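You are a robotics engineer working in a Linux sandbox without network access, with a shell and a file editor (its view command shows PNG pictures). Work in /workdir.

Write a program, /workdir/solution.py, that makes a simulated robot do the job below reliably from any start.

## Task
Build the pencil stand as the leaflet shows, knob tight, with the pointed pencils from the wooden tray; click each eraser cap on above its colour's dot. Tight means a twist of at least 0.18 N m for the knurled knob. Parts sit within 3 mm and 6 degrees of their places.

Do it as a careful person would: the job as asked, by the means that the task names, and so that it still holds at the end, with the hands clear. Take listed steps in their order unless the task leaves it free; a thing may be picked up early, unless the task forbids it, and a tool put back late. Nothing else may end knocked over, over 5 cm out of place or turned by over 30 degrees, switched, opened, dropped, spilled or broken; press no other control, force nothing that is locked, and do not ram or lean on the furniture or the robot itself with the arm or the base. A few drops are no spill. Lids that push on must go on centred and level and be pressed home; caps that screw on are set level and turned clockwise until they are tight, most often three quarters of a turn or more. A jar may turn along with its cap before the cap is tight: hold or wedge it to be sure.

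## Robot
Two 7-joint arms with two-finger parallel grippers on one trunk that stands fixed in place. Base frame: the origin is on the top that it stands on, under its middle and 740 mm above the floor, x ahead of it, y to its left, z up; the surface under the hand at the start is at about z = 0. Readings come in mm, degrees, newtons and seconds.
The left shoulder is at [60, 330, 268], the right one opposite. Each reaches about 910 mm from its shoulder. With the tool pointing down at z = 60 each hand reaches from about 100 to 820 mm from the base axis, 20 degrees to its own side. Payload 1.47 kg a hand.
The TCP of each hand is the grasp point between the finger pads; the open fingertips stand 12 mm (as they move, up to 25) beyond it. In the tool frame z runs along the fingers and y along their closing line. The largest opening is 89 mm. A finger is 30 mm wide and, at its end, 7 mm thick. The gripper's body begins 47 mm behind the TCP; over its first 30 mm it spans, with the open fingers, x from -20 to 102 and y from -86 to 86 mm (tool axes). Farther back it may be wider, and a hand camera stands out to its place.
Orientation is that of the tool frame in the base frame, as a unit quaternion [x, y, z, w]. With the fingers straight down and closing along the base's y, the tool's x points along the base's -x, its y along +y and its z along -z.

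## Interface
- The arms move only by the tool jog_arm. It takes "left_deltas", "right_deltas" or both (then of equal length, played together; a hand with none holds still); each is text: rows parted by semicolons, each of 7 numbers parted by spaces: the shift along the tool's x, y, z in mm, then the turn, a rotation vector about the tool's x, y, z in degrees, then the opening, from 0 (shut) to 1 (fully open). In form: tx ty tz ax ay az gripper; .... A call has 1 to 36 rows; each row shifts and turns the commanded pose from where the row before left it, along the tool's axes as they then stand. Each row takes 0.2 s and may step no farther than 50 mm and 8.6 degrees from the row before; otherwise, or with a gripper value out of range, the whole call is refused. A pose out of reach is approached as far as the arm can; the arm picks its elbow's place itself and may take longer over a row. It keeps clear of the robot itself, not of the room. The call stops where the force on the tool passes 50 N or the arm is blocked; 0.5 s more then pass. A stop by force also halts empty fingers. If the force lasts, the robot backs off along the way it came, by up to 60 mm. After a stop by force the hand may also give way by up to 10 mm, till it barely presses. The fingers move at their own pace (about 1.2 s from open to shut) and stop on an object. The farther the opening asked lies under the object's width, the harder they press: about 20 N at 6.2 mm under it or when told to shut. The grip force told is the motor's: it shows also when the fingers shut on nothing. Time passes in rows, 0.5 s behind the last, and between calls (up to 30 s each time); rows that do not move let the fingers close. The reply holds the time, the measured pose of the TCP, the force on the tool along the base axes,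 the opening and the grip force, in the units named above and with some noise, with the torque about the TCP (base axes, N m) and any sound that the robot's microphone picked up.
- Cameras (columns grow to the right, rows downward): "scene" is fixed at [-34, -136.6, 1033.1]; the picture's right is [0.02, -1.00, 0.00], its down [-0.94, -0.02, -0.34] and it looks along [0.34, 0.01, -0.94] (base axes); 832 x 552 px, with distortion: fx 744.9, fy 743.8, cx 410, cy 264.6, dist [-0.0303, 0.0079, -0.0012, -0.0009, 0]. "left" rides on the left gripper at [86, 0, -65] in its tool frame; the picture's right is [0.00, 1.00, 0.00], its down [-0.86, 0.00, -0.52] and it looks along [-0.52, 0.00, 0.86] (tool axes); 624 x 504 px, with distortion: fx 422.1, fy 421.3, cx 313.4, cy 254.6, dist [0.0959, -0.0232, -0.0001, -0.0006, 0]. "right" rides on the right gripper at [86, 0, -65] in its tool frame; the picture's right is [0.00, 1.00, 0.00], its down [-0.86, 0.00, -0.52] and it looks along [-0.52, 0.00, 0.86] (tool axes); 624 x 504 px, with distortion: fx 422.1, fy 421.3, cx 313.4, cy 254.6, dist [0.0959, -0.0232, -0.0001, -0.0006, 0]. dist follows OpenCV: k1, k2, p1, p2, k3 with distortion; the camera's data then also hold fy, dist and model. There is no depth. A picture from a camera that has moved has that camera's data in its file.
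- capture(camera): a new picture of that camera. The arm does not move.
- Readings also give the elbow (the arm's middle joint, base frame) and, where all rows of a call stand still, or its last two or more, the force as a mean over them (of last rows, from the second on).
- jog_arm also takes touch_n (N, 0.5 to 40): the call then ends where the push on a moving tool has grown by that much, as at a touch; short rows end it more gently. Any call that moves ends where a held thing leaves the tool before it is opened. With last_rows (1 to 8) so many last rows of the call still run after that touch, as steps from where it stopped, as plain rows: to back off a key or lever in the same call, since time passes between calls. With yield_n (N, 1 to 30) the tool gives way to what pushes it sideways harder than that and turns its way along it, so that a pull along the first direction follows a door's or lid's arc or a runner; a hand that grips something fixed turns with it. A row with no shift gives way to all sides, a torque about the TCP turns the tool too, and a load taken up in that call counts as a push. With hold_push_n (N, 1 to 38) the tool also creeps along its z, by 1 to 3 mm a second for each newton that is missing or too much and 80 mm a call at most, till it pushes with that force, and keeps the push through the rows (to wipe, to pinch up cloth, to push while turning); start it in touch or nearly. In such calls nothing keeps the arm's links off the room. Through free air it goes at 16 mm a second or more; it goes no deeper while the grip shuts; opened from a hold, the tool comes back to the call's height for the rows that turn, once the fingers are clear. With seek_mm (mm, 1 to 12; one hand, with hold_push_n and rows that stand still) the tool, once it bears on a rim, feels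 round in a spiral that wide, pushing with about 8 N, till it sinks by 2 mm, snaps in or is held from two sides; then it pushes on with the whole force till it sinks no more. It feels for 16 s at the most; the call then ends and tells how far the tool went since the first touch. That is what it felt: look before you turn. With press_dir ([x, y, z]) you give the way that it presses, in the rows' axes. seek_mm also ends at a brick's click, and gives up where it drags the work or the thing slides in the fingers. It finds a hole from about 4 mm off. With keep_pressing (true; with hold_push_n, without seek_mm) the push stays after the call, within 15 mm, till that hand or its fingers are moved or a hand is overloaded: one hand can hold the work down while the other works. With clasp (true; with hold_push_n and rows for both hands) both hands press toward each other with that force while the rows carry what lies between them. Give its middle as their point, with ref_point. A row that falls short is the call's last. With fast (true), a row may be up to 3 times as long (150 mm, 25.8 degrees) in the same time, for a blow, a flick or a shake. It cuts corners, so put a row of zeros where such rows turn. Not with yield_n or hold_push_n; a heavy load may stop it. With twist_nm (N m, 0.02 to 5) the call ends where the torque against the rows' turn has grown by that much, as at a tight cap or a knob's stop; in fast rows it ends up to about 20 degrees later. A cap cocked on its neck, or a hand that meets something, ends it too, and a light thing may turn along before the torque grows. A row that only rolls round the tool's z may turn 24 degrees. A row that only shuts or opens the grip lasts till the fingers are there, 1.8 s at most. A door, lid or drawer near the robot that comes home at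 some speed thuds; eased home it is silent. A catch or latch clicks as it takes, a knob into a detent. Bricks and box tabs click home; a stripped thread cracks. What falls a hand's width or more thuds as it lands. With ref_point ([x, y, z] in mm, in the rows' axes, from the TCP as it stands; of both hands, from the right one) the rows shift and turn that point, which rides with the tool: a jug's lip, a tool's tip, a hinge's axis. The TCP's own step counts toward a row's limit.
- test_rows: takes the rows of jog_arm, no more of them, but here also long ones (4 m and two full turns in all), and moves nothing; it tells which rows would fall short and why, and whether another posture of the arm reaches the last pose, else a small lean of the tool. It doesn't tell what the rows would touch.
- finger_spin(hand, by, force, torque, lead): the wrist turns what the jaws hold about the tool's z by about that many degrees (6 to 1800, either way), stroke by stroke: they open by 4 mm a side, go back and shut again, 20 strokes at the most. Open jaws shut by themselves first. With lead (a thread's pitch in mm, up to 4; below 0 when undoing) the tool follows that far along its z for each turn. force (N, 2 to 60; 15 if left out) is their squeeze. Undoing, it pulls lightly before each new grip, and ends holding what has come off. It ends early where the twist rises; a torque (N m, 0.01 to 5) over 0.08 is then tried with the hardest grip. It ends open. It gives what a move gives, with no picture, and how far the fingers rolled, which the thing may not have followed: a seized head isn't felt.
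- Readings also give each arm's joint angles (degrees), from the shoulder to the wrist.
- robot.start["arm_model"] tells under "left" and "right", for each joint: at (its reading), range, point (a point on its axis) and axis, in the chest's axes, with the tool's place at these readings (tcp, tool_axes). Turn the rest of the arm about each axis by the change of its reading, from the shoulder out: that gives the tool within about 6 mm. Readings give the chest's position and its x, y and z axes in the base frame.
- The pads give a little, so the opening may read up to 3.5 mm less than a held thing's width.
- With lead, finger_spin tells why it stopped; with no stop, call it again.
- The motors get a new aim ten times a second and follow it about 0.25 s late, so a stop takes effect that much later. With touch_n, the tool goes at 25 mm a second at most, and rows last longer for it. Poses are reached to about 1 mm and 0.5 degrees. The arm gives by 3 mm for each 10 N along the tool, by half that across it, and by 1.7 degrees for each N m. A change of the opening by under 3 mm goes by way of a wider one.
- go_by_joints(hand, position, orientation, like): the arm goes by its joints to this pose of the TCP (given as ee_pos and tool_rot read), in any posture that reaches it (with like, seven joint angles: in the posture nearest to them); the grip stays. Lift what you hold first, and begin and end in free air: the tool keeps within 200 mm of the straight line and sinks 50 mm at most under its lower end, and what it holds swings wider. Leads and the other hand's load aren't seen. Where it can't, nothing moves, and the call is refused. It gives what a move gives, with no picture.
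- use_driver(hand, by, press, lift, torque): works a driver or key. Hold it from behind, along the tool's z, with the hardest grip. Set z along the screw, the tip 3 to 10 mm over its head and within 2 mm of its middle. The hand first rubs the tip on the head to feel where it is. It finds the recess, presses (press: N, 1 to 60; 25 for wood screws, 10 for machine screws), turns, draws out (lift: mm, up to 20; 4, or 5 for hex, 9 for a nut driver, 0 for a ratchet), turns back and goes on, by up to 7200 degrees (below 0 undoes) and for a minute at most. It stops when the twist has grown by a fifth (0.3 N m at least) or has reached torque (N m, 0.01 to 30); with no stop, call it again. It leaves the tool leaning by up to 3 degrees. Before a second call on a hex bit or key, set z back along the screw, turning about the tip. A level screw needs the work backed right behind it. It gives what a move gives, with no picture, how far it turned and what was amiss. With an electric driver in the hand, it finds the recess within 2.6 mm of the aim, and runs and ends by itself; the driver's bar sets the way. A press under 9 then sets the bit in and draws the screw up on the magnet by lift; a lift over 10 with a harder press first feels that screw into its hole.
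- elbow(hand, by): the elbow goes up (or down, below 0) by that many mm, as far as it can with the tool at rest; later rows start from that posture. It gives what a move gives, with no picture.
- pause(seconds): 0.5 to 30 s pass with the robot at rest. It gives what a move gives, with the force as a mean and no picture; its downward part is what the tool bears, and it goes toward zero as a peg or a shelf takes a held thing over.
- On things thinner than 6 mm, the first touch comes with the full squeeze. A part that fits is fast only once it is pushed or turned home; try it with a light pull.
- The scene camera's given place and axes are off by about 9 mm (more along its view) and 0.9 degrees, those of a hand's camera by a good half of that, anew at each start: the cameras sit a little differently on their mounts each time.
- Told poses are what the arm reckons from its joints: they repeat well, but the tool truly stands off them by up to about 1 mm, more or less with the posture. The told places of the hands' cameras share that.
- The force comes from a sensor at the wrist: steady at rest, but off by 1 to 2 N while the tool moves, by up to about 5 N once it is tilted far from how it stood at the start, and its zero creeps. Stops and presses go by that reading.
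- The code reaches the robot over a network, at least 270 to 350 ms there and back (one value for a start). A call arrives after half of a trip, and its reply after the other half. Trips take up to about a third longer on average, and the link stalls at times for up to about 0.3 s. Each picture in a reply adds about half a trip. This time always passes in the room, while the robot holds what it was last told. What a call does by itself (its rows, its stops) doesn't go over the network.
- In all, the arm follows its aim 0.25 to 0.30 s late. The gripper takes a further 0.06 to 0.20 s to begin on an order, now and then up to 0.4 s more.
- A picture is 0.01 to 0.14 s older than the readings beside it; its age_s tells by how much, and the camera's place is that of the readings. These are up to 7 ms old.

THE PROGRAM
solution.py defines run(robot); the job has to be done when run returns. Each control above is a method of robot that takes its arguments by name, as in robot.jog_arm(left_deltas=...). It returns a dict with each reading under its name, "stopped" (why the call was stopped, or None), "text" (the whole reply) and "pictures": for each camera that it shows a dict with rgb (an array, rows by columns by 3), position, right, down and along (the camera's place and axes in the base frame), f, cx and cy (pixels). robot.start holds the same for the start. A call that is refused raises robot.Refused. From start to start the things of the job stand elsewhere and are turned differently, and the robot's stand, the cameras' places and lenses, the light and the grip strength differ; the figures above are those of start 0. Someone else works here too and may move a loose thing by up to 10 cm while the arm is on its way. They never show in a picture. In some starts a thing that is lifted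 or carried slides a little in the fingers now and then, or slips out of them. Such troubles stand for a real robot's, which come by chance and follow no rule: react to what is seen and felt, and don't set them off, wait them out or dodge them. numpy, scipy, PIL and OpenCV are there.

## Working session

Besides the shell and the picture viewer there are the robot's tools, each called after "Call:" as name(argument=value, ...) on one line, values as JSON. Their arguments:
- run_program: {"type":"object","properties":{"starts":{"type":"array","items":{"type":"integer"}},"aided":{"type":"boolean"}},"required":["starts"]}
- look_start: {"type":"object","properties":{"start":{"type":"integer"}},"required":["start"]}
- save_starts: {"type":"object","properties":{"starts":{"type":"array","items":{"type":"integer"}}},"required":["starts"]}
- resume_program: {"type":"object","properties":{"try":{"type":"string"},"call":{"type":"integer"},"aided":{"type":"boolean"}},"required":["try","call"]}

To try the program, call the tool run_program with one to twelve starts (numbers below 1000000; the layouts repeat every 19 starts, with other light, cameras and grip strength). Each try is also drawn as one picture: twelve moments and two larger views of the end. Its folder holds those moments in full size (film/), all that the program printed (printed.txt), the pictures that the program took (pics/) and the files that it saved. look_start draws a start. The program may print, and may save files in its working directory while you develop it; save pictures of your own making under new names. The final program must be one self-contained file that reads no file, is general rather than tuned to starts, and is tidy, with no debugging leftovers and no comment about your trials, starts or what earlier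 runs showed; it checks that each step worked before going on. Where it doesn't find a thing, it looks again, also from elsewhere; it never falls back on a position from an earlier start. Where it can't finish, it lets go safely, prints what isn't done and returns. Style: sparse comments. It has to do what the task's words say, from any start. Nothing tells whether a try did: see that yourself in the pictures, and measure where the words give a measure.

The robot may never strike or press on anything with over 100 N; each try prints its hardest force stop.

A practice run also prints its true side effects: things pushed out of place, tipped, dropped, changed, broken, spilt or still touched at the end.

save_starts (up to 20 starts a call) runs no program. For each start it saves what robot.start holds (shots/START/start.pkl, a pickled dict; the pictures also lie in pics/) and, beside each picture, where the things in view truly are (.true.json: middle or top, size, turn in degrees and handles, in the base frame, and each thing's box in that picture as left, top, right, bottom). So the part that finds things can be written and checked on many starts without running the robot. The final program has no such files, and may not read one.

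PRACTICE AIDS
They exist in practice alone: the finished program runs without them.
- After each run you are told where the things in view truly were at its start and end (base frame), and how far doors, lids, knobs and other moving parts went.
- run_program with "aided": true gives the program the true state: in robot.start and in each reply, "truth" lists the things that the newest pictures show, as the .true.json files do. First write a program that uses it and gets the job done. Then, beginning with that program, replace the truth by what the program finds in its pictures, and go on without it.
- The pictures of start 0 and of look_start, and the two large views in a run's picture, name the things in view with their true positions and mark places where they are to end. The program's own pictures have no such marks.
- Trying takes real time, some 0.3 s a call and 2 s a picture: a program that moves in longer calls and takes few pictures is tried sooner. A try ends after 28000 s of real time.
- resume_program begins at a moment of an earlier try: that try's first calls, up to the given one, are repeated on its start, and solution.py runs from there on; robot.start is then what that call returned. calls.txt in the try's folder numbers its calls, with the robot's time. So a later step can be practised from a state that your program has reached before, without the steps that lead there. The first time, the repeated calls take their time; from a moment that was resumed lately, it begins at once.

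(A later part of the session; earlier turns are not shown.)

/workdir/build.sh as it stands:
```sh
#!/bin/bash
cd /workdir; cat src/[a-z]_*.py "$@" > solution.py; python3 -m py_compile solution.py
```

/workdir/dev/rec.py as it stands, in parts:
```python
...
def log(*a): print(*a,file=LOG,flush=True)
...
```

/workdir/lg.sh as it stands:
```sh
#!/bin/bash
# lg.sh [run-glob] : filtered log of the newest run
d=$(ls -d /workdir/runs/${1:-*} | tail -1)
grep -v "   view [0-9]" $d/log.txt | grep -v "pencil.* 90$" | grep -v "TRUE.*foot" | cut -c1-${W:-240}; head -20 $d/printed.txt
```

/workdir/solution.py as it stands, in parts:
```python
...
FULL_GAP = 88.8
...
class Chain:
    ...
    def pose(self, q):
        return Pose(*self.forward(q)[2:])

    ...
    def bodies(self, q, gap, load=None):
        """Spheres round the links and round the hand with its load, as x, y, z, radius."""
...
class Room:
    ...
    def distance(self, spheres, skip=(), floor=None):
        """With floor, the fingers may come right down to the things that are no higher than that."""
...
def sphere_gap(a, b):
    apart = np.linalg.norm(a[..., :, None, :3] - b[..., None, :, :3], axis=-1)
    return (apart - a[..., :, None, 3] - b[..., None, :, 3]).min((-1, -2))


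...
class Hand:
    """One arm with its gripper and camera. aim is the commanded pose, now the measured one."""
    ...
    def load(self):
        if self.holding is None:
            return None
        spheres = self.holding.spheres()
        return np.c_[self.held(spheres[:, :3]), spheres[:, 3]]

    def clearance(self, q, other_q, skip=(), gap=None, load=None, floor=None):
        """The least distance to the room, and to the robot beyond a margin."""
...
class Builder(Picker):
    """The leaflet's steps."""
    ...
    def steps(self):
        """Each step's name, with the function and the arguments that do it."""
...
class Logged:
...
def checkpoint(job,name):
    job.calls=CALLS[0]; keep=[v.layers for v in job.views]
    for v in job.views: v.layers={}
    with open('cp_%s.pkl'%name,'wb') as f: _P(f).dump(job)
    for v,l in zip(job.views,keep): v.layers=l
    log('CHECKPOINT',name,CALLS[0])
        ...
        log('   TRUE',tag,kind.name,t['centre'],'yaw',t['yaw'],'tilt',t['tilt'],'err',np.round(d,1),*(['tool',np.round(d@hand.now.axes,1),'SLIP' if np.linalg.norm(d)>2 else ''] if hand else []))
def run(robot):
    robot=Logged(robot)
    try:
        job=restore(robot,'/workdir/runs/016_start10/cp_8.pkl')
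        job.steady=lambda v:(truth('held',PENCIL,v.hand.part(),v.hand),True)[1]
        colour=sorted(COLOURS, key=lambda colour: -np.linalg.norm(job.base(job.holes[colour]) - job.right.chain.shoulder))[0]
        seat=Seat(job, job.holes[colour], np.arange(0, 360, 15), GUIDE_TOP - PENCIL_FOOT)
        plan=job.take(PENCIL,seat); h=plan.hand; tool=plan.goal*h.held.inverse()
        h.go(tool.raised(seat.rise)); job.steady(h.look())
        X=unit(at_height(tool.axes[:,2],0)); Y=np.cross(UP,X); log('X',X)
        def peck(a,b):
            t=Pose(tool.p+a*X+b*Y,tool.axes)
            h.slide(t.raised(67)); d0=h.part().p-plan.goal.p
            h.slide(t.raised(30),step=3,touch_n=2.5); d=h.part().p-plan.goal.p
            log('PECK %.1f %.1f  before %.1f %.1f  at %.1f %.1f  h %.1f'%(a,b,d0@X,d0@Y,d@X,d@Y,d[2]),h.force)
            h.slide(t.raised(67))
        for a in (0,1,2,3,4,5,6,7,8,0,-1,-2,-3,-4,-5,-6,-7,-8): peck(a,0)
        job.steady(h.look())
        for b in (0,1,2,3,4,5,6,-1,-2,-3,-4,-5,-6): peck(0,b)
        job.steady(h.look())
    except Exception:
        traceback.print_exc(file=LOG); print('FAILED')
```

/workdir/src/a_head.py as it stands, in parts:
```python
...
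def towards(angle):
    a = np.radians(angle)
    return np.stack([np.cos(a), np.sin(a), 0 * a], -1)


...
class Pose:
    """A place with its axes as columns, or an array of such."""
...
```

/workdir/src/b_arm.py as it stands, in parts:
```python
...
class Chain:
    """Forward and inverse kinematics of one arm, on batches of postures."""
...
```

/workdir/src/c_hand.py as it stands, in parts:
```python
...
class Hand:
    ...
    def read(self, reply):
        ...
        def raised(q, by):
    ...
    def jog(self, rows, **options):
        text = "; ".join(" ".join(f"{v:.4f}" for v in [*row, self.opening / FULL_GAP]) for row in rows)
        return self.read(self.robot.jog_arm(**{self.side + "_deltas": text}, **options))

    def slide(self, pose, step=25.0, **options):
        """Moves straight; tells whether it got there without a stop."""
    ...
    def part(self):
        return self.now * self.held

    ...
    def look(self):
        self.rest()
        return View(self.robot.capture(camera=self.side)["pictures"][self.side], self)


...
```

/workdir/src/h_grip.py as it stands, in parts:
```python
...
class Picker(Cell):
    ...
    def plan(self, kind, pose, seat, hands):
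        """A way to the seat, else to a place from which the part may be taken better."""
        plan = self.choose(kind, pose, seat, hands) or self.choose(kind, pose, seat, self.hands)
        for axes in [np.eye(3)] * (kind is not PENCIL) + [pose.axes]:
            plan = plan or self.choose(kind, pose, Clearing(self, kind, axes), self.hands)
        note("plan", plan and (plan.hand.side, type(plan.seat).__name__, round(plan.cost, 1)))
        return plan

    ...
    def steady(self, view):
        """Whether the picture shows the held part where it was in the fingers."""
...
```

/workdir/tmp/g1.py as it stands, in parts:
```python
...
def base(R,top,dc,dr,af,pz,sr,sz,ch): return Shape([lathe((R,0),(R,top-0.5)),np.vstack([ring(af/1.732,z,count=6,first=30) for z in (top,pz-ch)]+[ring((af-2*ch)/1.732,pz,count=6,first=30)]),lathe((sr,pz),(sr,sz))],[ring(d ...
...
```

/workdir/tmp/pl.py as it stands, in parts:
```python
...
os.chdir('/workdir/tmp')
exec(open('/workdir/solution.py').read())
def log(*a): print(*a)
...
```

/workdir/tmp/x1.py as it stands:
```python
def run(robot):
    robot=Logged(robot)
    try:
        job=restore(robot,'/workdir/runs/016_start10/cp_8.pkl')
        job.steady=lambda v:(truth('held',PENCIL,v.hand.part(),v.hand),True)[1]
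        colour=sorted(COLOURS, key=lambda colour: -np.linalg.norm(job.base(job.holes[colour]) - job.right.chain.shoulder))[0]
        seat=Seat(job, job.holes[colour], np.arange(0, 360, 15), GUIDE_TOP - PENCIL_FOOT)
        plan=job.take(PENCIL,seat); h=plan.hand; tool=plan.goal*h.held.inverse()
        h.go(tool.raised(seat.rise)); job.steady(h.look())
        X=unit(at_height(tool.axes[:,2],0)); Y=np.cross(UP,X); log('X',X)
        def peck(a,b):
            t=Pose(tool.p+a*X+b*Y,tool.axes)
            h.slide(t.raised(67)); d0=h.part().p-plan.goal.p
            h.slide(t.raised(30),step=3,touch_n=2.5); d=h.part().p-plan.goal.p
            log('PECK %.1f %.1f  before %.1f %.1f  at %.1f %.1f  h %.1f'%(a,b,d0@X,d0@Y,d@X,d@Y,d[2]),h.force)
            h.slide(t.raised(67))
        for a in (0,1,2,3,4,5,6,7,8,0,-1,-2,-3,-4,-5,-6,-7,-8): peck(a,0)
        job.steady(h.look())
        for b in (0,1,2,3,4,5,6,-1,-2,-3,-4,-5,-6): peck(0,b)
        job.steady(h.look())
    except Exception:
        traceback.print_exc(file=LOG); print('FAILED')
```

```bash
cd /workdir && grep "PECK\|TRUE held\|^X" runs/017_start10/log.txt | cut -c1-150
```

```text
   TRUE held pencil [266.0, -294.0, 92.0] yaw 71.0 tilt 90 err [0.6 0.2 0.3] tool [ 0.4  0.  -0.6] 
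   TRUE held pencil [359.0, -74.0, 201.0] yaw 165.0 tilt 0 err [ 1.  -1.1  0.1] tool [-0.7 -0.8 -1.1] 
X [-0.97  0.26  0.  ]
PECK 0.0 0.0  before -0.1 0.2  at 0.7 0.3  h 39.5 [ 0.  -0.1  0.3]
PECK 1.0 0.0  before -0.7 -0.2  at -0.6 -0.9  h 39.5 [-0.2 -0.1  0.1]
PECK 2.0 0.0  before 2.1 0.8  at 2.2 0.4  h 39.4 [-0.1 -0.3  0.3]
PECK 3.0 0.0  before 2.3 0.7  at 2.8 0.3  h 39.4 [-0.1 -0.1 -0.1]
PECK 4.0 0.0  before 3.8 0.8  at 3.9 0.7  h 30.5 [-0.1 -0.4 -0.6]
PECK 5.0 0.0  before 5.1 -0.2  at 5.1 -0.6  h 39.3 [-0.4  0.   0.3]
PECK 6.0 0.0  before 5.7 1.1  at 6.0 0.2  h 39.4 [ 0.  -0.1  0.6]
PECK 7.0 0.0  before 7.9 0.8  at 7.1 0.1  h 39.6 [ 0.2 -0.2  0. ]
PECK 8.0 0.0  before 9.0 0.4  at 9.0 -0.1  h 39.4 [0.2 0.1 0.2]
PECK 0.0 0.0  before -0.7 0.4  at -0.3 0.4  h 62.3 [0.2 0.1 0. ]
PECK -1.0 0.0  before -1.4 0.6  at -0.6 0.3  h 62.2 [ 0.  -0.4 -0.2]
PECK -2.0 0.0  before -2.2 -0.7  at -2.5 -0.1  h 62.2 [ 0.  -0.3  0. ]
PECK -3.0 0.0  before -2.3 -0.0  at -2.5 -0.4  h 62.2 [0.  0.2 0.3]
PECK -4.0 0.0  before -3.8 -0.0  at -4.3 -0.1  h 62.2 [-0.1  0.   0.2]
PECK -5.0 0.0  before -5.9 0.1  at -5.2 0.1  h 62.0 [-0.3 -0.1 -0.2]
PECK -6.0 0.0  before -6.4 -0.3  at -5.7 -0.1  h 39.1 [-0.1  0.   0.3]
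PECK -7.0 0.0  before -7.6 0.3  at -7.3 0.1  h 29.8 [-0.1 -0.2 -0.4]
PECK -8.0 0.0  before -8.4 0.5  at -8.2 0.2  h 31.3 [ 0.2  0.1 -0.8]
   TRUE held pencil [374.0, -77.0, 181.0] yaw 165.0 tilt 4 err [ 8.5 -1.8  0.5] tool [-4.6  0.5 -7.4] SLIP
PECK 0.0 0.0  before -0.6 0.5  at -0.8 -0.7  h 38.7 [0.1 0.6 0. ]
PECK 0.0 1.0  before 0.2 2.3  at 0.1 1.2  h 38.4 [-0.1  0.1  0.2]
PECK 0.0 2.0  before -0.3 3.1  at 0.0 2.3  h 38.4 [-0.2 -0.3  0.2]
PECK 0.0 3.0  before -0.8 4.1  at -0.4 2.9  h 38.1 [ 0.1 -0.3  0.2]
PECK 0.0 4.0  before -1.6 4.3  at -0.9 4.1  h 38.2 [-0.4  0.1  0. ]
PECK 0.0 5.0  before 0.8 5.1  at 0.6 4.8  h 37.9 [-0.1  0.1  0.3]
PECK 0.0 6.0  before -0.1 6.5  at 0.4 6.1  h 37.9 [0.  0.4 0.2]
PECK 0.0 -1.0  before -1.0 -0.7  at -0.7 -0.5  h 31.0 [ 0.   0.  -0.5]
PECK 0.0 -2.0  before -0.5 -1.4  at -0.6 -1.5  h 30.9 [-0.2  0.1 -0.6]
PECK 0.0 -3.0  before -0.6 -3.0  at -0.2 -2.4  h 31.7 [ 0.1  0.  -0.1]
PECK 0.0 -4.0  before -0.6 -2.5  at -0.6 -2.8  h 32.2 [-0.3  0.1 -0.4]
PECK 0.0 -5.0  before -0.3 -3.8  at -0.8 -3.9  h 32.8 [-0.1 -0.2 -0.5]
PECK 0.0 -6.0  before -1.0 -5.0  at -0.6 -5.2  h 33.6 [ 0.1  0.2 -0.2]
   TRUE held pencil [373.0, -72.0, 185.0] yaw 165.0 tilt 8 err [12.7 -4.5  1.7] tool [ -6.3  -1.  -12. ] SLIP
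```

```bash
cd /workdir && python3 - <<'EOF'
s=open('tmp/x1.py').read()
a=s.index("        def peck"); b=s.index("    except Exception")
s=s[:a]+'''        def trace(poses,**o):
            rows=[]
            for p in poses:
                rows.append([*(h.aim.axes.T@(p-h.aim.p)),0,0,0]); h.aim=Pose(p,h.aim.axes)
            h.jog(rows,**o)
        def trial(a,b,R,n,per):
            t=Pose(tool.p+a*X+b*Y,tool.axes)
            h.slide(t.raised(67)); h.slide(t.raised(41.3),step=5)
            k=np.arange(n); r=np.r_[R/2,np.linspace(R,0.5,n-2),0]
            trace(t.raised(41.3).p+r[:,None]*towards(k*360/per))
            d0=h.part().p-plan.goal.p
            h.slide(t.raised(34),step=2,touch_n=2.5); d=h.part().p-plan.goal.p
            log('PECK %.1f %.1f R %.0f before %.1f %.1f  at %.1f %.1f  h %.1f'%(a,b,R,d0@X,d0@Y,d@X,d@Y,d[2]),'PASS' if d[2]<37 else '')
            h.slide(t.raised(67))
        for R in (5,8):
            for a,b in ((0,0),(2.5,0),(0,0),(-2.5,0),(0,0),(0,1.5),(0,3),(0,0),(0,-1.5),(0,-3),(2,-1),(-1,1)): trial(a,b,R,36,9)
            job.steady(h.look())
'''+s[b:]
open('tmp/x1.py','w').write(s)
EOF
./build.sh dev/rec.py tmp/x1.py
```

```text
(no output)
```

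Call:
resume_program(try="016_start10", call=301, aided=true)

```text
start 10: the program ran to its end; ended at 1064 s after 142 calls; force stops 0; side effects: ps pencil0 is still touched; picture: runs/018_start10/film.png
truly, at the start (base frame, mm): socket disc middle [290.0, 61.0, 14.0], turned -89.0 degrees; brass spacer middle [482.0, -96.0, 13.0], turned 153.0 degrees; guide disc middle [110.0, 144.0, 13.0], turned -82.0 degrees; top collar middle [564.0, 222.0, 10.0], turned 84.0 degrees; pointed pencil middle [266.0, -294.0, 35.0], turned -161.0 degrees; pointed pencil middle [279.0, -324.0, 35.0], turned 19.0 degrees; pointed pencil middle [299.0, -384.0, 35.0], turned -161.0 degrees; pointed pencil middle [308.0, -415.0, 35.0], turned -161.0 degrees; pointed pencil middle [331.0, -475.0, 34.0], turned 19.0 degrees; pointed pencil middle [338.0, -506.0, 35.0], turned -161.0 degrees; knurled knob middle [355.0, 170.0, 13.0], turned 102.0 degrees; small sign middle [560.0, 328.0, 20.0], turned 102.0 degrees; eraser cap middle [429.0, -158.0, 13.0], turned 116.0 degrees; eraser cap middle [285.0, 156.0, 13.0], turned -168.0 degrees; eraser cap middle [546.0, 146.0, 13.0], turned -75.0 degrees; eraser cap middle [360.0, -221.0, 13.0], turned 170.0 degrees
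truly, at the end (base frame, mm): socket disc middle [320.0, -95.0, 28.0], turned -90.0 degrees; guide disc middle [320.0, -95.0, 81.0], turned -90.0 degrees; top collar middle [320.0, -95.0, 104.0], turned -170.0 degrees; pointed pencil middle [359.0, -74.0, 179.0], turned 163.0 degrees; pointed pencil middle [279.0, -324.0, 35.0], turned 19.0 degrees; pointed pencil middle [299.0, -384.0, 35.0], turned -173.0 degrees; pointed pencil middle [308.0, -415.0, 35.0], turned -175.0 degrees; pointed pencil middle [331.0, -475.0, 34.0], turned 19.0 degrees; pointed pencil middle [338.0, -506.0, 35.0], turned -177.0 degrees; knurled knob middle [320.0, -95.0, 126.0], turned 49.0 degrees; small sign middle [320.0, -95.0, 150.0], turned 90.0 degrees; eraser cap middle [429.0, -158.0, 13.0], turned 116.0 degrees; eraser cap middle [285.0, 156.0, 13.0], turned -168.0 degrees; eraser cap middle [546.0, 146.0, 13.0], turned -75.0 degrees; eraser cap middle [360.0, -221.0, 13.0], turned 170.0 degrees; eraser cap middle [386.0, 17.0, 13.0], turned -15.0 degrees
```

```bash
cd /workdir && grep "PECK\|TRUE held\|^X" runs/018_start10/log.txt | cut -c1-150
```

```text
   TRUE held pencil [265.0, -294.0, 92.0] yaw 102.0 tilt 90 err [-0.6  0.   0. ] tool [-0.4 -0.2  0.3] 
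   TRUE held pencil [359.0, -74.0, 201.0] yaw 165.0 tilt 1 err [ 1.2 -1.3 -0.1] tool [-0.9 -0.9 -1.1] 
X [-0.97  0.26  0.  ]
PECK 0.0 0.0 R 5 before 0.1 0.1  at 0.1 -0.0  h 33.9 PASS
PECK 2.5 0.0 R 5 before 2.9 0.1  at 2.0 0.0  h 33.3 PASS
PECK 0.0 0.0 R 5 before -0.1 -0.8  at 0.0 -0.5  h 34.1 PASS
PECK -2.5 0.0 R 5 before -3.1 -0.6  at -3.1 -0.8  h 34.3 PASS
PECK 0.0 0.0 R 5 before -1.2 -0.6  at -1.2 -1.3  h 33.8 PASS
PECK 0.0 1.5 R 5 before -1.8 0.4  at -1.6 0.5  h 33.6 PASS
PECK 0.0 3.0 R 5 before -1.9 1.6  at -2.0 1.7  h 34.4 PASS
PECK 0.0 0.0 R 5 before -2.3 -1.7  at -2.4 -1.8  h 34.0 PASS
PECK 0.0 -1.5 R 5 before -2.8 -3.5  at -2.9 -3.0  h 39.9 
PECK 0.0 -3.0 R 5 before 0.1 -3.3  at 0.1 -3.0  h 40.0 
PECK 2.0 -1.0 R 5 before 1.6 -1.2  at 1.5 -0.9  h 34.0 PASS
PECK -1.0 1.0 R 5 before -1.7 0.5  at -1.8 0.7  h 34.2 PASS
   TRUE held pencil [359.0, -74.0, 179.0] yaw 164.0 tilt 1 err [-0.9 -0.3 -0.6] tool [-0.  -0.5  1. ] 
PECK 0.0 0.0 R 8 before -0.9 -0.7  at -1.1 -0.4  h 34.4 PASS
PECK 2.5 0.0 R 8 before 1.7 -0.7  at 1.7 -0.6  h 33.6 PASS
PECK 0.0 0.0 R 8 before -0.6 -1.2  at -0.7 -1.5  h 33.8 PASS
PECK -2.5 0.0 R 8 before -3.6 -1.0  at -3.5 -1.0  h 33.6 PASS
PECK 0.0 0.0 R 8 before -0.8 -1.4  at -0.7 -1.1  h 34.5 PASS
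PECK 0.0 1.5 R 8 before -0.6 0.6  at -0.4 -0.0  h 34.2 PASS
PECK 0.0 3.0 R 8 before -0.5 2.1  at -0.9 1.8  h 40.1 
PECK 0.0 0.0 R 8 before -0.0 -0.1  at -0.2 -0.1  h 34.1 PASS
PECK 0.0 -1.5 R 8 before -0.2 -2.4  at -0.3 -2.4  h 40.5 
PECK 0.0 -3.0 R 8 before 0.9 -3.1  at 1.2 -2.2  h 33.6 PASS
PECK 2.0 -1.0 R 8 before 2.4 -0.2  at 2.2 -0.4  h 33.8 PASS
PECK -1.0 1.0 R 8 before -0.4 1.3  at -0.2 1.5  h 34.0 PASS
   TRUE held pencil [359.0, -74.0, 179.0] yaw 163.0 tilt 1 err [ 0.9  0.2 -0.8] tool [-1.1  0.4 -0.2] 
```

```bash
cd /workdir && cat > tmp/rp.py <<'EOF'
# replay a run offline with its own solution.py and look at the failing route
import os,sys,pickle
d=os.path.abspath(sys.argv[1]); os.makedirs('/workdir/tmp/w',exist_ok=True); os.chdir('/workdir/tmp/w')
src=open(d+'/solution.py').read(); exec(src[:src.rindex('def run(robot)')])
pickle_dump=pickle.dump
robot=Logged(None,replay=d); job=Builder(robot)
orig=Hand.route
def route(self,goal):
    try: return orig(self,goal)
    except Trouble:
        job.fail=(self,goal); raise
Hand.route=route
try:
    for name,step,*args in job.steps(): step(*args)
except Trouble as e:
    print(name,e)
    if hasattr(job,'fail'):
        checkpoint(job,'fail_'+d.split('start')[-1]); h,goal=job.fail
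        print('from',h.q.round(),h.now.p,'to',goal.round(),h.chain.pose(goal).p,'other',h.other.q.round(),h.other.now.p,'base',job.base and job.base.p)
        path=np.linspace(h.q,goal,9); links,tool=h.chain.bodies(path,h.gap,h.load())
        print('clear',h.clearance(path,h.other.q,load=h.load()))
        R=h.room
        for n in [*R.cylinders,*R.boxes]:
            skip=[m for m in [*R.cylinders,*R.boxes] if m!=n]
            a,b=R.distance(tool,skip,floor=0),R.distance(links[:,2:],skip,floor=0)
            if min(a.min(),b.min())<10 and n!=h.side: print('  ',n,a.round(),b.round())
        other=np.concatenate(h.other.chain.bodies(h.other.q,FULL_GAP),1)
        print('   other',sphere_gap(np.concatenate([tool,links],1),other).round(),'self',sphere_gap(tool,links[:,:5]).round())
except Done: print('done')
EOF
for s in 8 15 13 1; do echo "== $s"; python3 tmp/rp.py runs/016_start$s 2>&1 | tail -12; done
```

```text
== 8
finding the kit the left arm finds no clear way
from [  41.   23.    2.   72.   18.  129. -154.] [295.2   6.9 345.1] to [-100.  -14.    0.  103.    0.   91.    0.] [[ -9.39 723.91 400.  ]] other [-96. -13.  -3. 102.  -0.  91.   1.] [ -10.2 -724.3  400.4] base [326.47 -98.45   4.43]
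clear [ 96.86 133.04  93.14  86.41 116.12 118.55  23.61 -78.05  -9.9 ]
   scene camera [355. 348. 346. 350. 354. 234. 112.  11.  43.] [376. 350. 305. 268. 211. 129.  34. -68.   0.]
   other [265. 410. 510. 520. 520. 520. 520. 518. 495.] self [101. 137. 141. 150. 168. 194. 225. 235. 242.]
== 15
finding the kit the right arm finds no clear way
from [  67.    8.    3.   86.    4.   94. -152.] [208.  126.2 345.3] to [-100.  -14.    0.  103.    0.   91.    0.] [[  -9.53 -724.14  400.  ]] other [-97. -14.  -3. 103.  -0.  91.   1.] [ -9.7 723.4 399.9] base [312.78 108.3    2.93]
clear [ 67.12 163.45 100.4   83.8   96.64 106.99  -7.06 -66.88  56.07]
   scene camera [366. 372. 379. 386. 347. 213.  89.  36. 122.] [359. 329. 299. 275. 214. 117.   3. -57.  66.]
   other [ 92. 272. 416. 506. 520. 520. 519. 506. 493.] self [204. 225. 224. 219. 222. 234. 241. 241. 242.]
== 13
the socket disc the right arm finds no clear way
from [  76.   13.    5.  126.  -29.   20. -134.] [149.3 222.1 133.2] to [67. 46.  0. 76. 39. 65. 70.] [[206.14 313.06 101.77]] other [-96. -14.  -3. 103.  -1.  91.   1.] [ -8.5 723.9 400.2] base [270.11 155.06   0.  ]
clear [13.53 12.96 12.86  6.3  33.84 23.79 18.41 20.18 33.4 ]
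   left [26. 29. 13.  6. 57. 52. 62. 65. 55.] [ 78.  65.  64.  72.  86.  98. 105. 116. 129.]
   other [ 46.  38.  42.  32.  69.  76.  90. 106. 115.] self [287. 288. 288. 287. 286. 283. 281. 277. 274.]
== 1
the guide disc the right arm finds no clear way
from [129. -57.   1. 171.  -9.  71. -62.] [ -30.3 -166.2  154.1] to [ 81. -37.   0. 171.  15.  62.  34.] [[  39.58 -146.9    98.88]] other [-102.  -14.    1.  103.    0.   91.   -1.] [ -9.5 724.1 400. ] base [ 270.38 -344.81    0.  ]
clear [57.7  48.69 34.67 19.3   2.89 -2.5  -8.84  4.43  5.53]
   mast [58. 49. 39. 37. 13.  2. -9.  4.  6.] [194. 178. 164. 151. 140. 131. 123. 116. 113.]
   pole [58. 50. 50. 34.  3. -2. 24. 47. 47.] [86. 64. 45. 29. 21. 21. 30. 47. 69.]
   other [380. 370. 357. 338. 322. 310. 302. 300. 304.] self [68. 74. 80. 87. 93. 96. 98. 97. 96.]
```

```bash
cd /workdir && for s in 6 14; do echo "== $s"; python3 tmp/rp.py runs/016_start$s 2>&1 | tail -12; done; grep -v "view\|^  File\|^    " runs/016_start5/log.txt | tail -14 | cut -c1-250; W=200 ./lg.sh 016_start7 | sed -n '/STEP 1 /,$p' | grep -v "set_fingers" | head -16
```

```text
== 6
the orange pencil the right arm finds no clear way
from [  30.   35.    4.   68.   40.  113. -127.] [378.6  77.7 296.2] to [ 81.  23.   0. 119. -61.  33. -72.] [[208.45 216.19  83.04]] other [-97. -14.  -3. 103.  -0.  91.   1.] [-10.1 723.3 400.8] base [320.13 104.93   0.  ]
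clear [ 23.32   3.28 -28.91 -36.27 -25.8  -18.51 -16.46  20.41   8.97]
   post [24. 42. 37. 23. 24. 10.  6. 46. 65.] [306. 258. 215. 178. 150. 133. 133. 155. 173.]
   blue cap [115.  44.   8.  11.  31.  67. 105.  85.  65.] [349. 317. 292. 278. 271. 254. 237. 219. 201.]
   discs [23. 18. 30. 25. 13.  2. -4. 23. 65.] [325. 280. 241. 211. 189. 173. 162. 167. 184.]
   pin [31. 35. 22. 30.  8. -9. -9. 46. 65.] [280. 232. 189. 147. 113.  94. 101. 132. 158.]
   green pencil [ 32.  27.  19.   2. -18. -19.   7.  62.  65.] [233. 181. 133.  92.  64.  60.  91. 133. 170.]
   blue pencil [ 65.  54.  46.  -6. -10. -18. -16.  27.  65.] [266. 212. 161. 113.  71.  47.  57. 103. 139.]
   unseen [ 63.   3. -29. -36. -26.  -7.  11.  20.  13.] [307. 291. 266. 246. 229. 212. 195. 177. 159.]
   pin [31. 35. 22. 30.  8. -9. -9. 46. 65.] [280. 232. 189. 147. 113.  94. 101. 132. 158.]
   other [308. 278. 249. 230. 215. 162.  98.  54.  50.] self [195. 213. 231. 250. 264. 274. 281. 286. 287.]
== 14
the blue pencil the right arm finds no clear way
from [ 45.  25.   2. 105.  23.  78.  32.] [303.   51.9 113.8] to [ 52.  44.   0.  58.  57.  77. -96.] [[335.1  333.67 295.64]] other [-96. -14.  -3. 103.  -1.  90.   1.] [ -8.2 724.2 400.2] base [319.87 305.01   0.  ]
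clear [39.88 53.14 52.87 46.49 37.51 30.3  16.44 -0.74 20.28]
   post [ 96. 115. 129.  96.  71.  62.  39.   0.  23.] [231. 236. 233. 233. 236. 241. 249. 258. 268.]
   discs [ 96. 115. 104.  85.  82.  66.  30.  -1.  23.] [231. 237. 239. 244. 251. 261. 272. 284. 297.]
   pin [ 96. 115. 115.  91.  53.  32.  16.   2.  20.] [221. 213. 207. 206. 207. 211. 217. 225. 235.]
   pin [ 96. 115. 115.  91.  53.  32.  16.   2.  20.] [221. 213. 207. 206. 207. 211. 217. 225. 235.]
   other [269. 258. 248. 232. 220. 205. 192. 184. 180.] self [259. 260. 260. 261. 262. 262. 263. 264. 265.]
CHECKPOINT 3 118
STEP 3 the guide disc real 160 cpu 17
119 203s inspect/set_fingers r {2x[0 0 0 0 0 0 1]} -> [318.3, 4.0, 178.8] F [-0.3, 0.4, 0.0] Tz 0.01 gap 88.8 
120 206s look_at/go r [207.2, 264.6, 132.3] [74, 22, 0, 112, 28, 27, 126] -> [206.6, 265.0, 131.6] F [-0.5, 0.5, -0.2] Tz 0.0 gap 88.8 
  # sight guide disc 0.84 (array([180.85, 367.47,   0.  ]), 0.0)
  # refined guide disc [180.35 368.39  12.36] -1.18 0.0 0.93
   TRUE  guide disc [182.0, 369.0, 13.0] yaw 179.0 tilt 0 err [1.6 0.6 0.6]
  # plan ('right', 'Seat', 16.3)
123 210s approach/set_fingers r {2x[0 0 0 0 0 0 0.55]} -> [206.8, 264.5, 132.6] F [-0.4, 0.7, 0.2] Tz 0.01 gap 48.7 
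REFUSED go_by_joints right {'position': [180.6, 368.2, 99.0], 'like': [74.7, 52.6, 0.0, 62.6, 22.1, 61.0, 95.7]} it found no way there; nothing moved
124 211s go/slide r {2x[-16.31 -1.38 10.03 -2.13 0.69 -5.07 0.55]} -> [199.8, 301.8, 128.1] F [-0.1, 0.2, 0.3] Tz 0.02 gap 48.7 
125 212s go/slide r {2x[-12.41 -3.48 9.32 -2.08 0.6 -5.09 0.55]} -> [199.7, 303.9, 126.9] F [0.2, 0.2, 0.5] Tz 0.04 gap 48.7  | right hand out of reach, approached as far as the arm can: row 1 (row 1: the arm would meet the other arm; short by 14.0 m
Traceback (most recent call last):
<run_path>.Trouble: the right arm was stopped on its way
STEP 1 the socket disc real 108 cpu 24
63 128s look_at/go l [173.5, -142.1, 155.2] [73, 5, 0, 126, 13, 45, 109] -> [172.7, -142.1, 155.5] F [-0.2, 0.2, -0.2] Tz 0.01 gap 88.8 
  # sight socket disc 0.81 (array([ 121.66, -193.91,    0.  ]), 0.0)
  # refined socket disc [ 122.06 -194.25   13.7 ] 26.83 0.0 0.98
   TRUE  socket disc [123.0, -194.0, 14.0] yaw 87.0 tilt 0 err [0.9 0.2 0.3]
  # plan ('left', 'Seat', 5.7)
67 135s approach/go l [124.6, -195.9, 102.0] [73, 41, 0, 81, 22, 87, 33] -> [124.2, -196.4, 102.1] F [1.4, -0.1, -0.2] Tz 0.06 gap 48.7 
  # refined socket disc [ 122.49 -193.73   14.36] 26.86 0.0 0.79
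   TRUE  socket disc [123.0, -194.0, 14.0] yaw 87.0 tilt 0 err [ 0.5 -0.3 -0.4]
70 138s grip/slide l {2x[7.3 -0.34 10.35 -0.01 0 -0.01 0.55]} -> [124.5, -195.0, 76.5] F [1.2, 0.0, 0.4] Tz 0.05 gap 48.7 
71 141s grip/slide l {11x[1.67 -0 2.38 -0 0 -0 0.55], touch_n: 5} -> [125.0, -195.6, 54.9] F [1.3, -0.1, 0.3] Tz 0.06 gap 48.7 
72 142s grip/slide l {2x[-13.71 -0.07 -19.53 0.03 -0.02 -0.01 0.55]} -> [124.7, -194.6, 102.3] F [1.3, -0.1, 0.0] Tz 0.05 gap 48.7 
74 147s look_at/go l [174.5, -141.8, 155.6] [73, 5, 0, 126, 13, 45, 109] -> [174.0, -141.3, 156.2] F [0.0, 0.4, -0.1] Tz 0.01 gap 88.8 
  # sight socket disc 0.77 (array([ 121.36, -193.58,    0.  ]), 0.0)
  # refined socket disc [ 122.06 -194.43   13.9 ] 26.83 0.0 0.98
   TRUE  socket disc [123.0, -194.0, 14.0] yaw 87.0 tilt 0 err [0.9 0.4 0.1]
```

```bash
cd /workdir && grep "^71 \|^125 " runs/016_start7/log.txt | head -1 | cut -c150-900; grep "^125 " runs/016_start5/log.txt | cut -c150-900; grep -h "REFUSED\|out of reach" runs/016_*/log.txt | sed 's/.*REFUSED/REFUSED/; s/.*out of reach/OOR/' | cut -c1-220 | sort | uniq -c | sort -rn | head -20; python3 - <<'EOF'
import pickle,numpy as np
s=pickle.load(open('/workdir/shots/0/start.pkl','rb')); print(s['arm_model']['right']['range'])
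EOF
```

```text
ch, approached as far as the arm can: row 1 (row 1: the arm would meet the other arm; short by 14.0 mm and 5.0 degrees)
      1 REFUSED go_by_joints right {'position': [247.7, 243.1, 213.8], 'like': [70.0, 22.8, 0.0, 90.6, 6.2, 62.1, -52.7]} it found no way there; nothing moved
      1 REFUSED go_by_joints right {'position': [180.6, 368.2, 99.0], 'like': [74.7, 52.6, 0.0, 62.6, 22.1, 61.0, 95.7]} it found no way there; nothing moved
      1 REFUSED go_by_joints left {'position': [245.1, -320.1, 201.1], 'like': [74.1, 47.0, 0.0, 52.7, 0.1, 80.5, -150.9]} it found no way there; nothing moved
      1 REFUSED go_by_joints left {'position': [245.1, -320.1, 151.1], 'like': [74.1, 47.3, 0.0, 60.4, 0.1, 72.5, -150.9]} it found no way there; nothing moved
      1 OOR, approached as far as the arm can: row 7 (row 7: the arm would meet the other arm; short by 8.0 mm and 1.0 degrees)
      1 OOR, approached as far as the arm can: row 2 (row 2: the arm would meet the other arm; short by 9.0 mm and 6.0 degrees)
      1 OOR, approached as far as the arm can: row 1 (row 1: the arm would meet the other arm; short by 14.0 mm and 5.0 degrees)
[[-175.0, 175.0], [-116.0, 118.0], [-175.0, 175.0], [-3.0, 181.0], [-175.0, 175.0], [-95.0, 178.0], [-175.0, 175.0]]
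```

View /workdir/runs/016_start5/film.png

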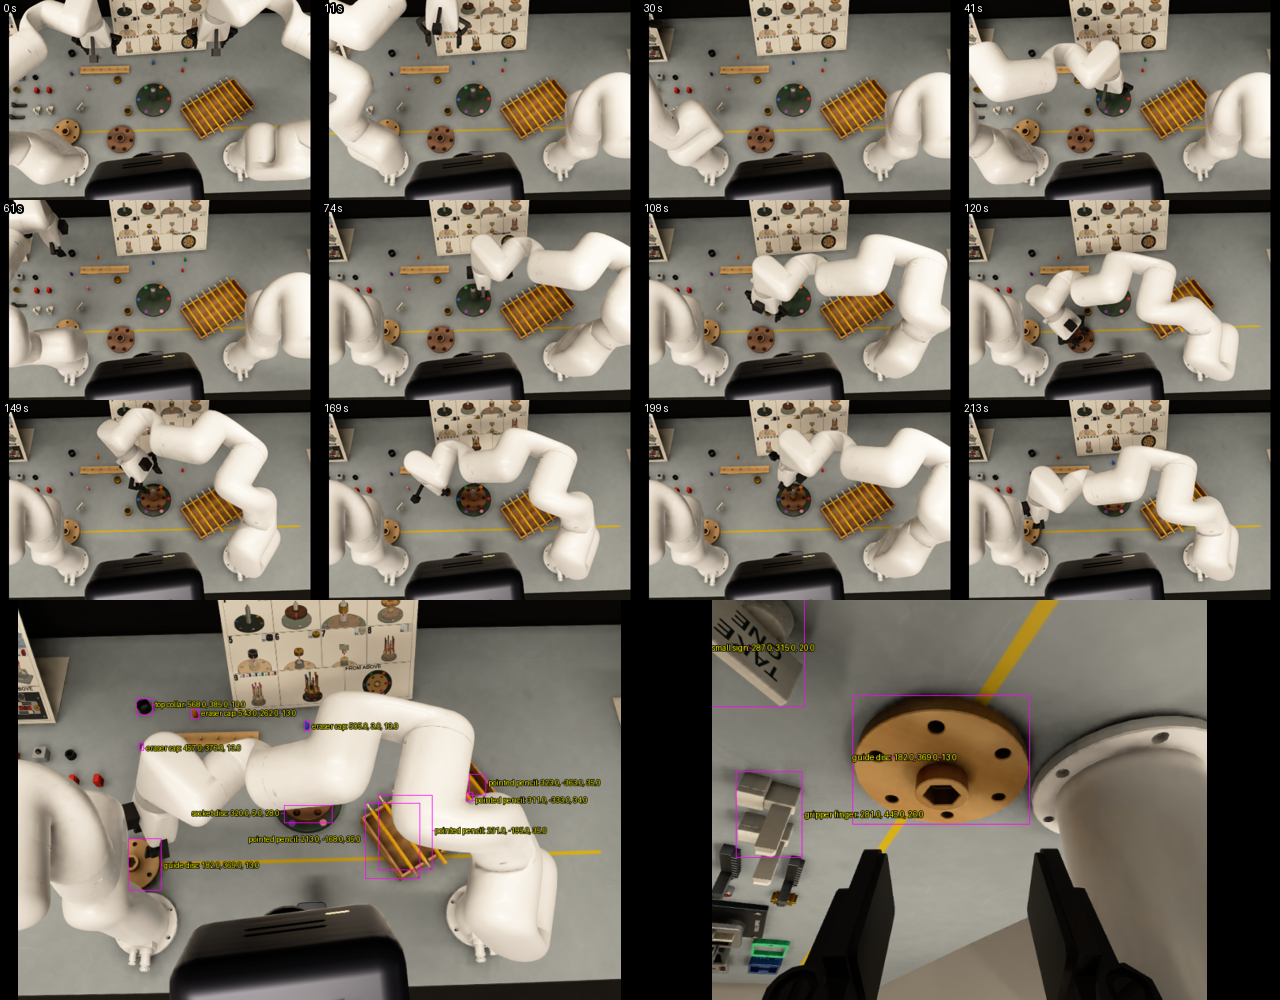

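```bash
cd /workdir && python3 - <<'EOF'
import pickle,numpy as np
for s in range(19):
    st=pickle.load(open(f'shots/{s}/start.pkl','rb')); p=st['pictures']['scene']
    print(s,np.round(p['position']),np.round(p['along'],2),end=' | ')
    if s%2: print()
EOF
cat > tmp/gd.py <<'EOF'
exec(open('/workdir/dev/common.py').read())
rows=[]
for f in sorted(glob.glob('runs/016_*/rec.pkl'))+sorted(glob.glob('runs/015_*/rec.pkl')):
    t=open(f,'rb'); st=pickle.load(t); ch={s:Chain(st,s) for s in ('left','right')}
    while True:
        try: n,r=pickle.load(t)
        except EOFError: break
        if isinstance(r,str) or n in('capture','pause'): continue
        b={s:ch[s].bodies(np.array(r[s+'_joint angles']),r[s+'_finger_gap']) for s in ch}
        for s,o in (('left','right'),('right','left')):
            g=[sphere_gap(b[s][1],b[o][0])[0],sphere_gap(b[s][0][:,4:],b[o][0])[0]]
            sh=ch[o].shoulder; tl=b[s][1][0]
            col=(np.linalg.norm(tl[:,:2]-sh[:2],axis=1)-tl[:,3]).min()
            tcp=np.array(r[s+'_ee_pos'])
            if min(g)<90: rows.append((round(min(g)),np.round(g),round(col),f[5:-8],s,tcp.round(),r[s+'_finger_gap'],'MEET' if 'meet' in r['text'] else ''))
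rows.sort(key=lambda r:r[0])
last=None
for r in rows[:60]:
    if (r[3],r[0],r[-1])!=last: print(*r[1:])
    last=(r[3],r[0],r[-1])
EOF
python3 tmp/gd.py | head -32
```

```text
0 [ -34. -137. 1033.] [ 0.34  0.01 -0.94] | 1 [ -82. -980.  797.] [ 0.31  0.61 -0.73] | 
2 [ -48.  142. 1384.] [ 0.26 -0.07 -0.96] | 3 [  67.   41. 1113.] [ 0.18  0.08 -0.98] | 
4 [ 56. 653. 619.] [ 0.37 -0.71 -0.6 ] | 5 [-137.   -8. 1077.] [ 0.4  -0.01 -0.92] | 
6 [   0.  -44. 1034.] [ 0.38  0.15 -0.91] | 7 [  -24. -1284.  1001.] [ 0.18  0.7  -0.69] | 
8 [ 90. 695. 619.] [ 0.34 -0.72 -0.6 ] | 9 [-247.  952. 1092.] [ 0.34 -0.51 -0.79] | 
10 [  85. -206. 1122.] [ 0.19  0.09 -0.98] | 11 [-120.  839.  770.] [ 0.42 -0.53 -0.73] | 
12 [ 88. 956. 670.] [ 0.25 -0.75 -0.61] | 13 [  44.   78. 1050.] [ 0.18  0.01 -0.98] | 
14 [ 122. -591.  388.] [ 0.31  0.9  -0.3 ] | 15 [ 162. -678.  648.] [ 0.19  0.76 -0.62] | 
16 [ 177. -948.  713.] [ 0.16  0.73 -0.67] | 17 [  59. -172. 1094.] [ 0.03  0.16 -0.99] | 
18 [ -70. -167. 1080.] [ 0.34  0.18 -0.92] | [37. 74.] 77 016_start13 right [149. 222. 133.] 88.8 
[85. 43.] 151 016_start9 right [288. 205. 167.] 88.9 
[43. 48.] 90 015_start4 right [116. 180.  99.] 48.9 
[44. 48.] 99 015_start4 right [116. 179.  99.] 32.8 
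[45. 57.] 79 016_start7 left [ 124. -196.  102.] 48.7 
[46. 74.] 88 016_start13 right [149. 222. 133.] 48.8 
[46. 58.] 79 016_start7 left [ 124. -196.  102.] 48.7 
[47. 59.] 81 016_start7 left [ 125. -195.  102.] 48.7 
[53. 47.] 91 015_start4 right [116. 179.  71.] 48.9 
[48. 61.] 62 016_start7 left [ 126. -195.  103.] 88.8 
[63. 48.] 91 015_start4 right [116. 180.  41.] 48.9 
[70. 51.] 135 016_start11 right [239. 196. 168.] 88.8 
[54. 60.] 124 016_start1 left [ 252. -317.  203.] 88.9 MEET
[54. 61.] 121 015_start1 left [ 248. -316.  170.] 88.9 
[55. 63.] 122 016_start1 left [ 247. -315.  172.] 88.9 
[55. 61.] 125 015_start1 left [ 252. -317.  202.] 88.9 MEET
[78. 56.] 121 016_start10 right [110. 145.  42.] 48.5 
[62. 57.] 122 016_start10 right [110. 144.  99.] 48.5 
[58. 60.] 79 016_start7 left [ 124. -195.   76.] 48.7 
[58. 78.] 117 015_start2 right [232. 219. 155.] 88.9 
[59. 61.] 80 016_start7 left [ 124. -195.   77.] 48.7 
[68. 60.] 121 016_start10 right [111. 145.  72.] 48.5 
[ 60. 134.] 128 016_start13 right [239. 187. 213.] 88.8 
[60. 81.] 103 016_start5 right [200. 302. 128.] 48.7 
[60. 80.] 103 016_start5 right [200. 304. 127.] 48.7 MEET
[68. 60.] 80 016_start7 left [ 125. -195.   55.] 48.7 
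[61. 60.] 123 015_start1 left [ 251. -317.  152.] 88.9 
[61. 61.] 124 016_start1 left [ 252. -317.  154.] 88.9 
[91. 61.] 157 016_start13 right [239. 155. 167.] 88.8 
[68. 61.] 80 016_start7 left [ 125. -196.   55.] 48.7 
[ 61. 136.] 129 015_start3 right [238. 186. 215.] 88.8 
[69. 62.] 81 016_start7 left [ 125. -195.   55.] 48.7 
```

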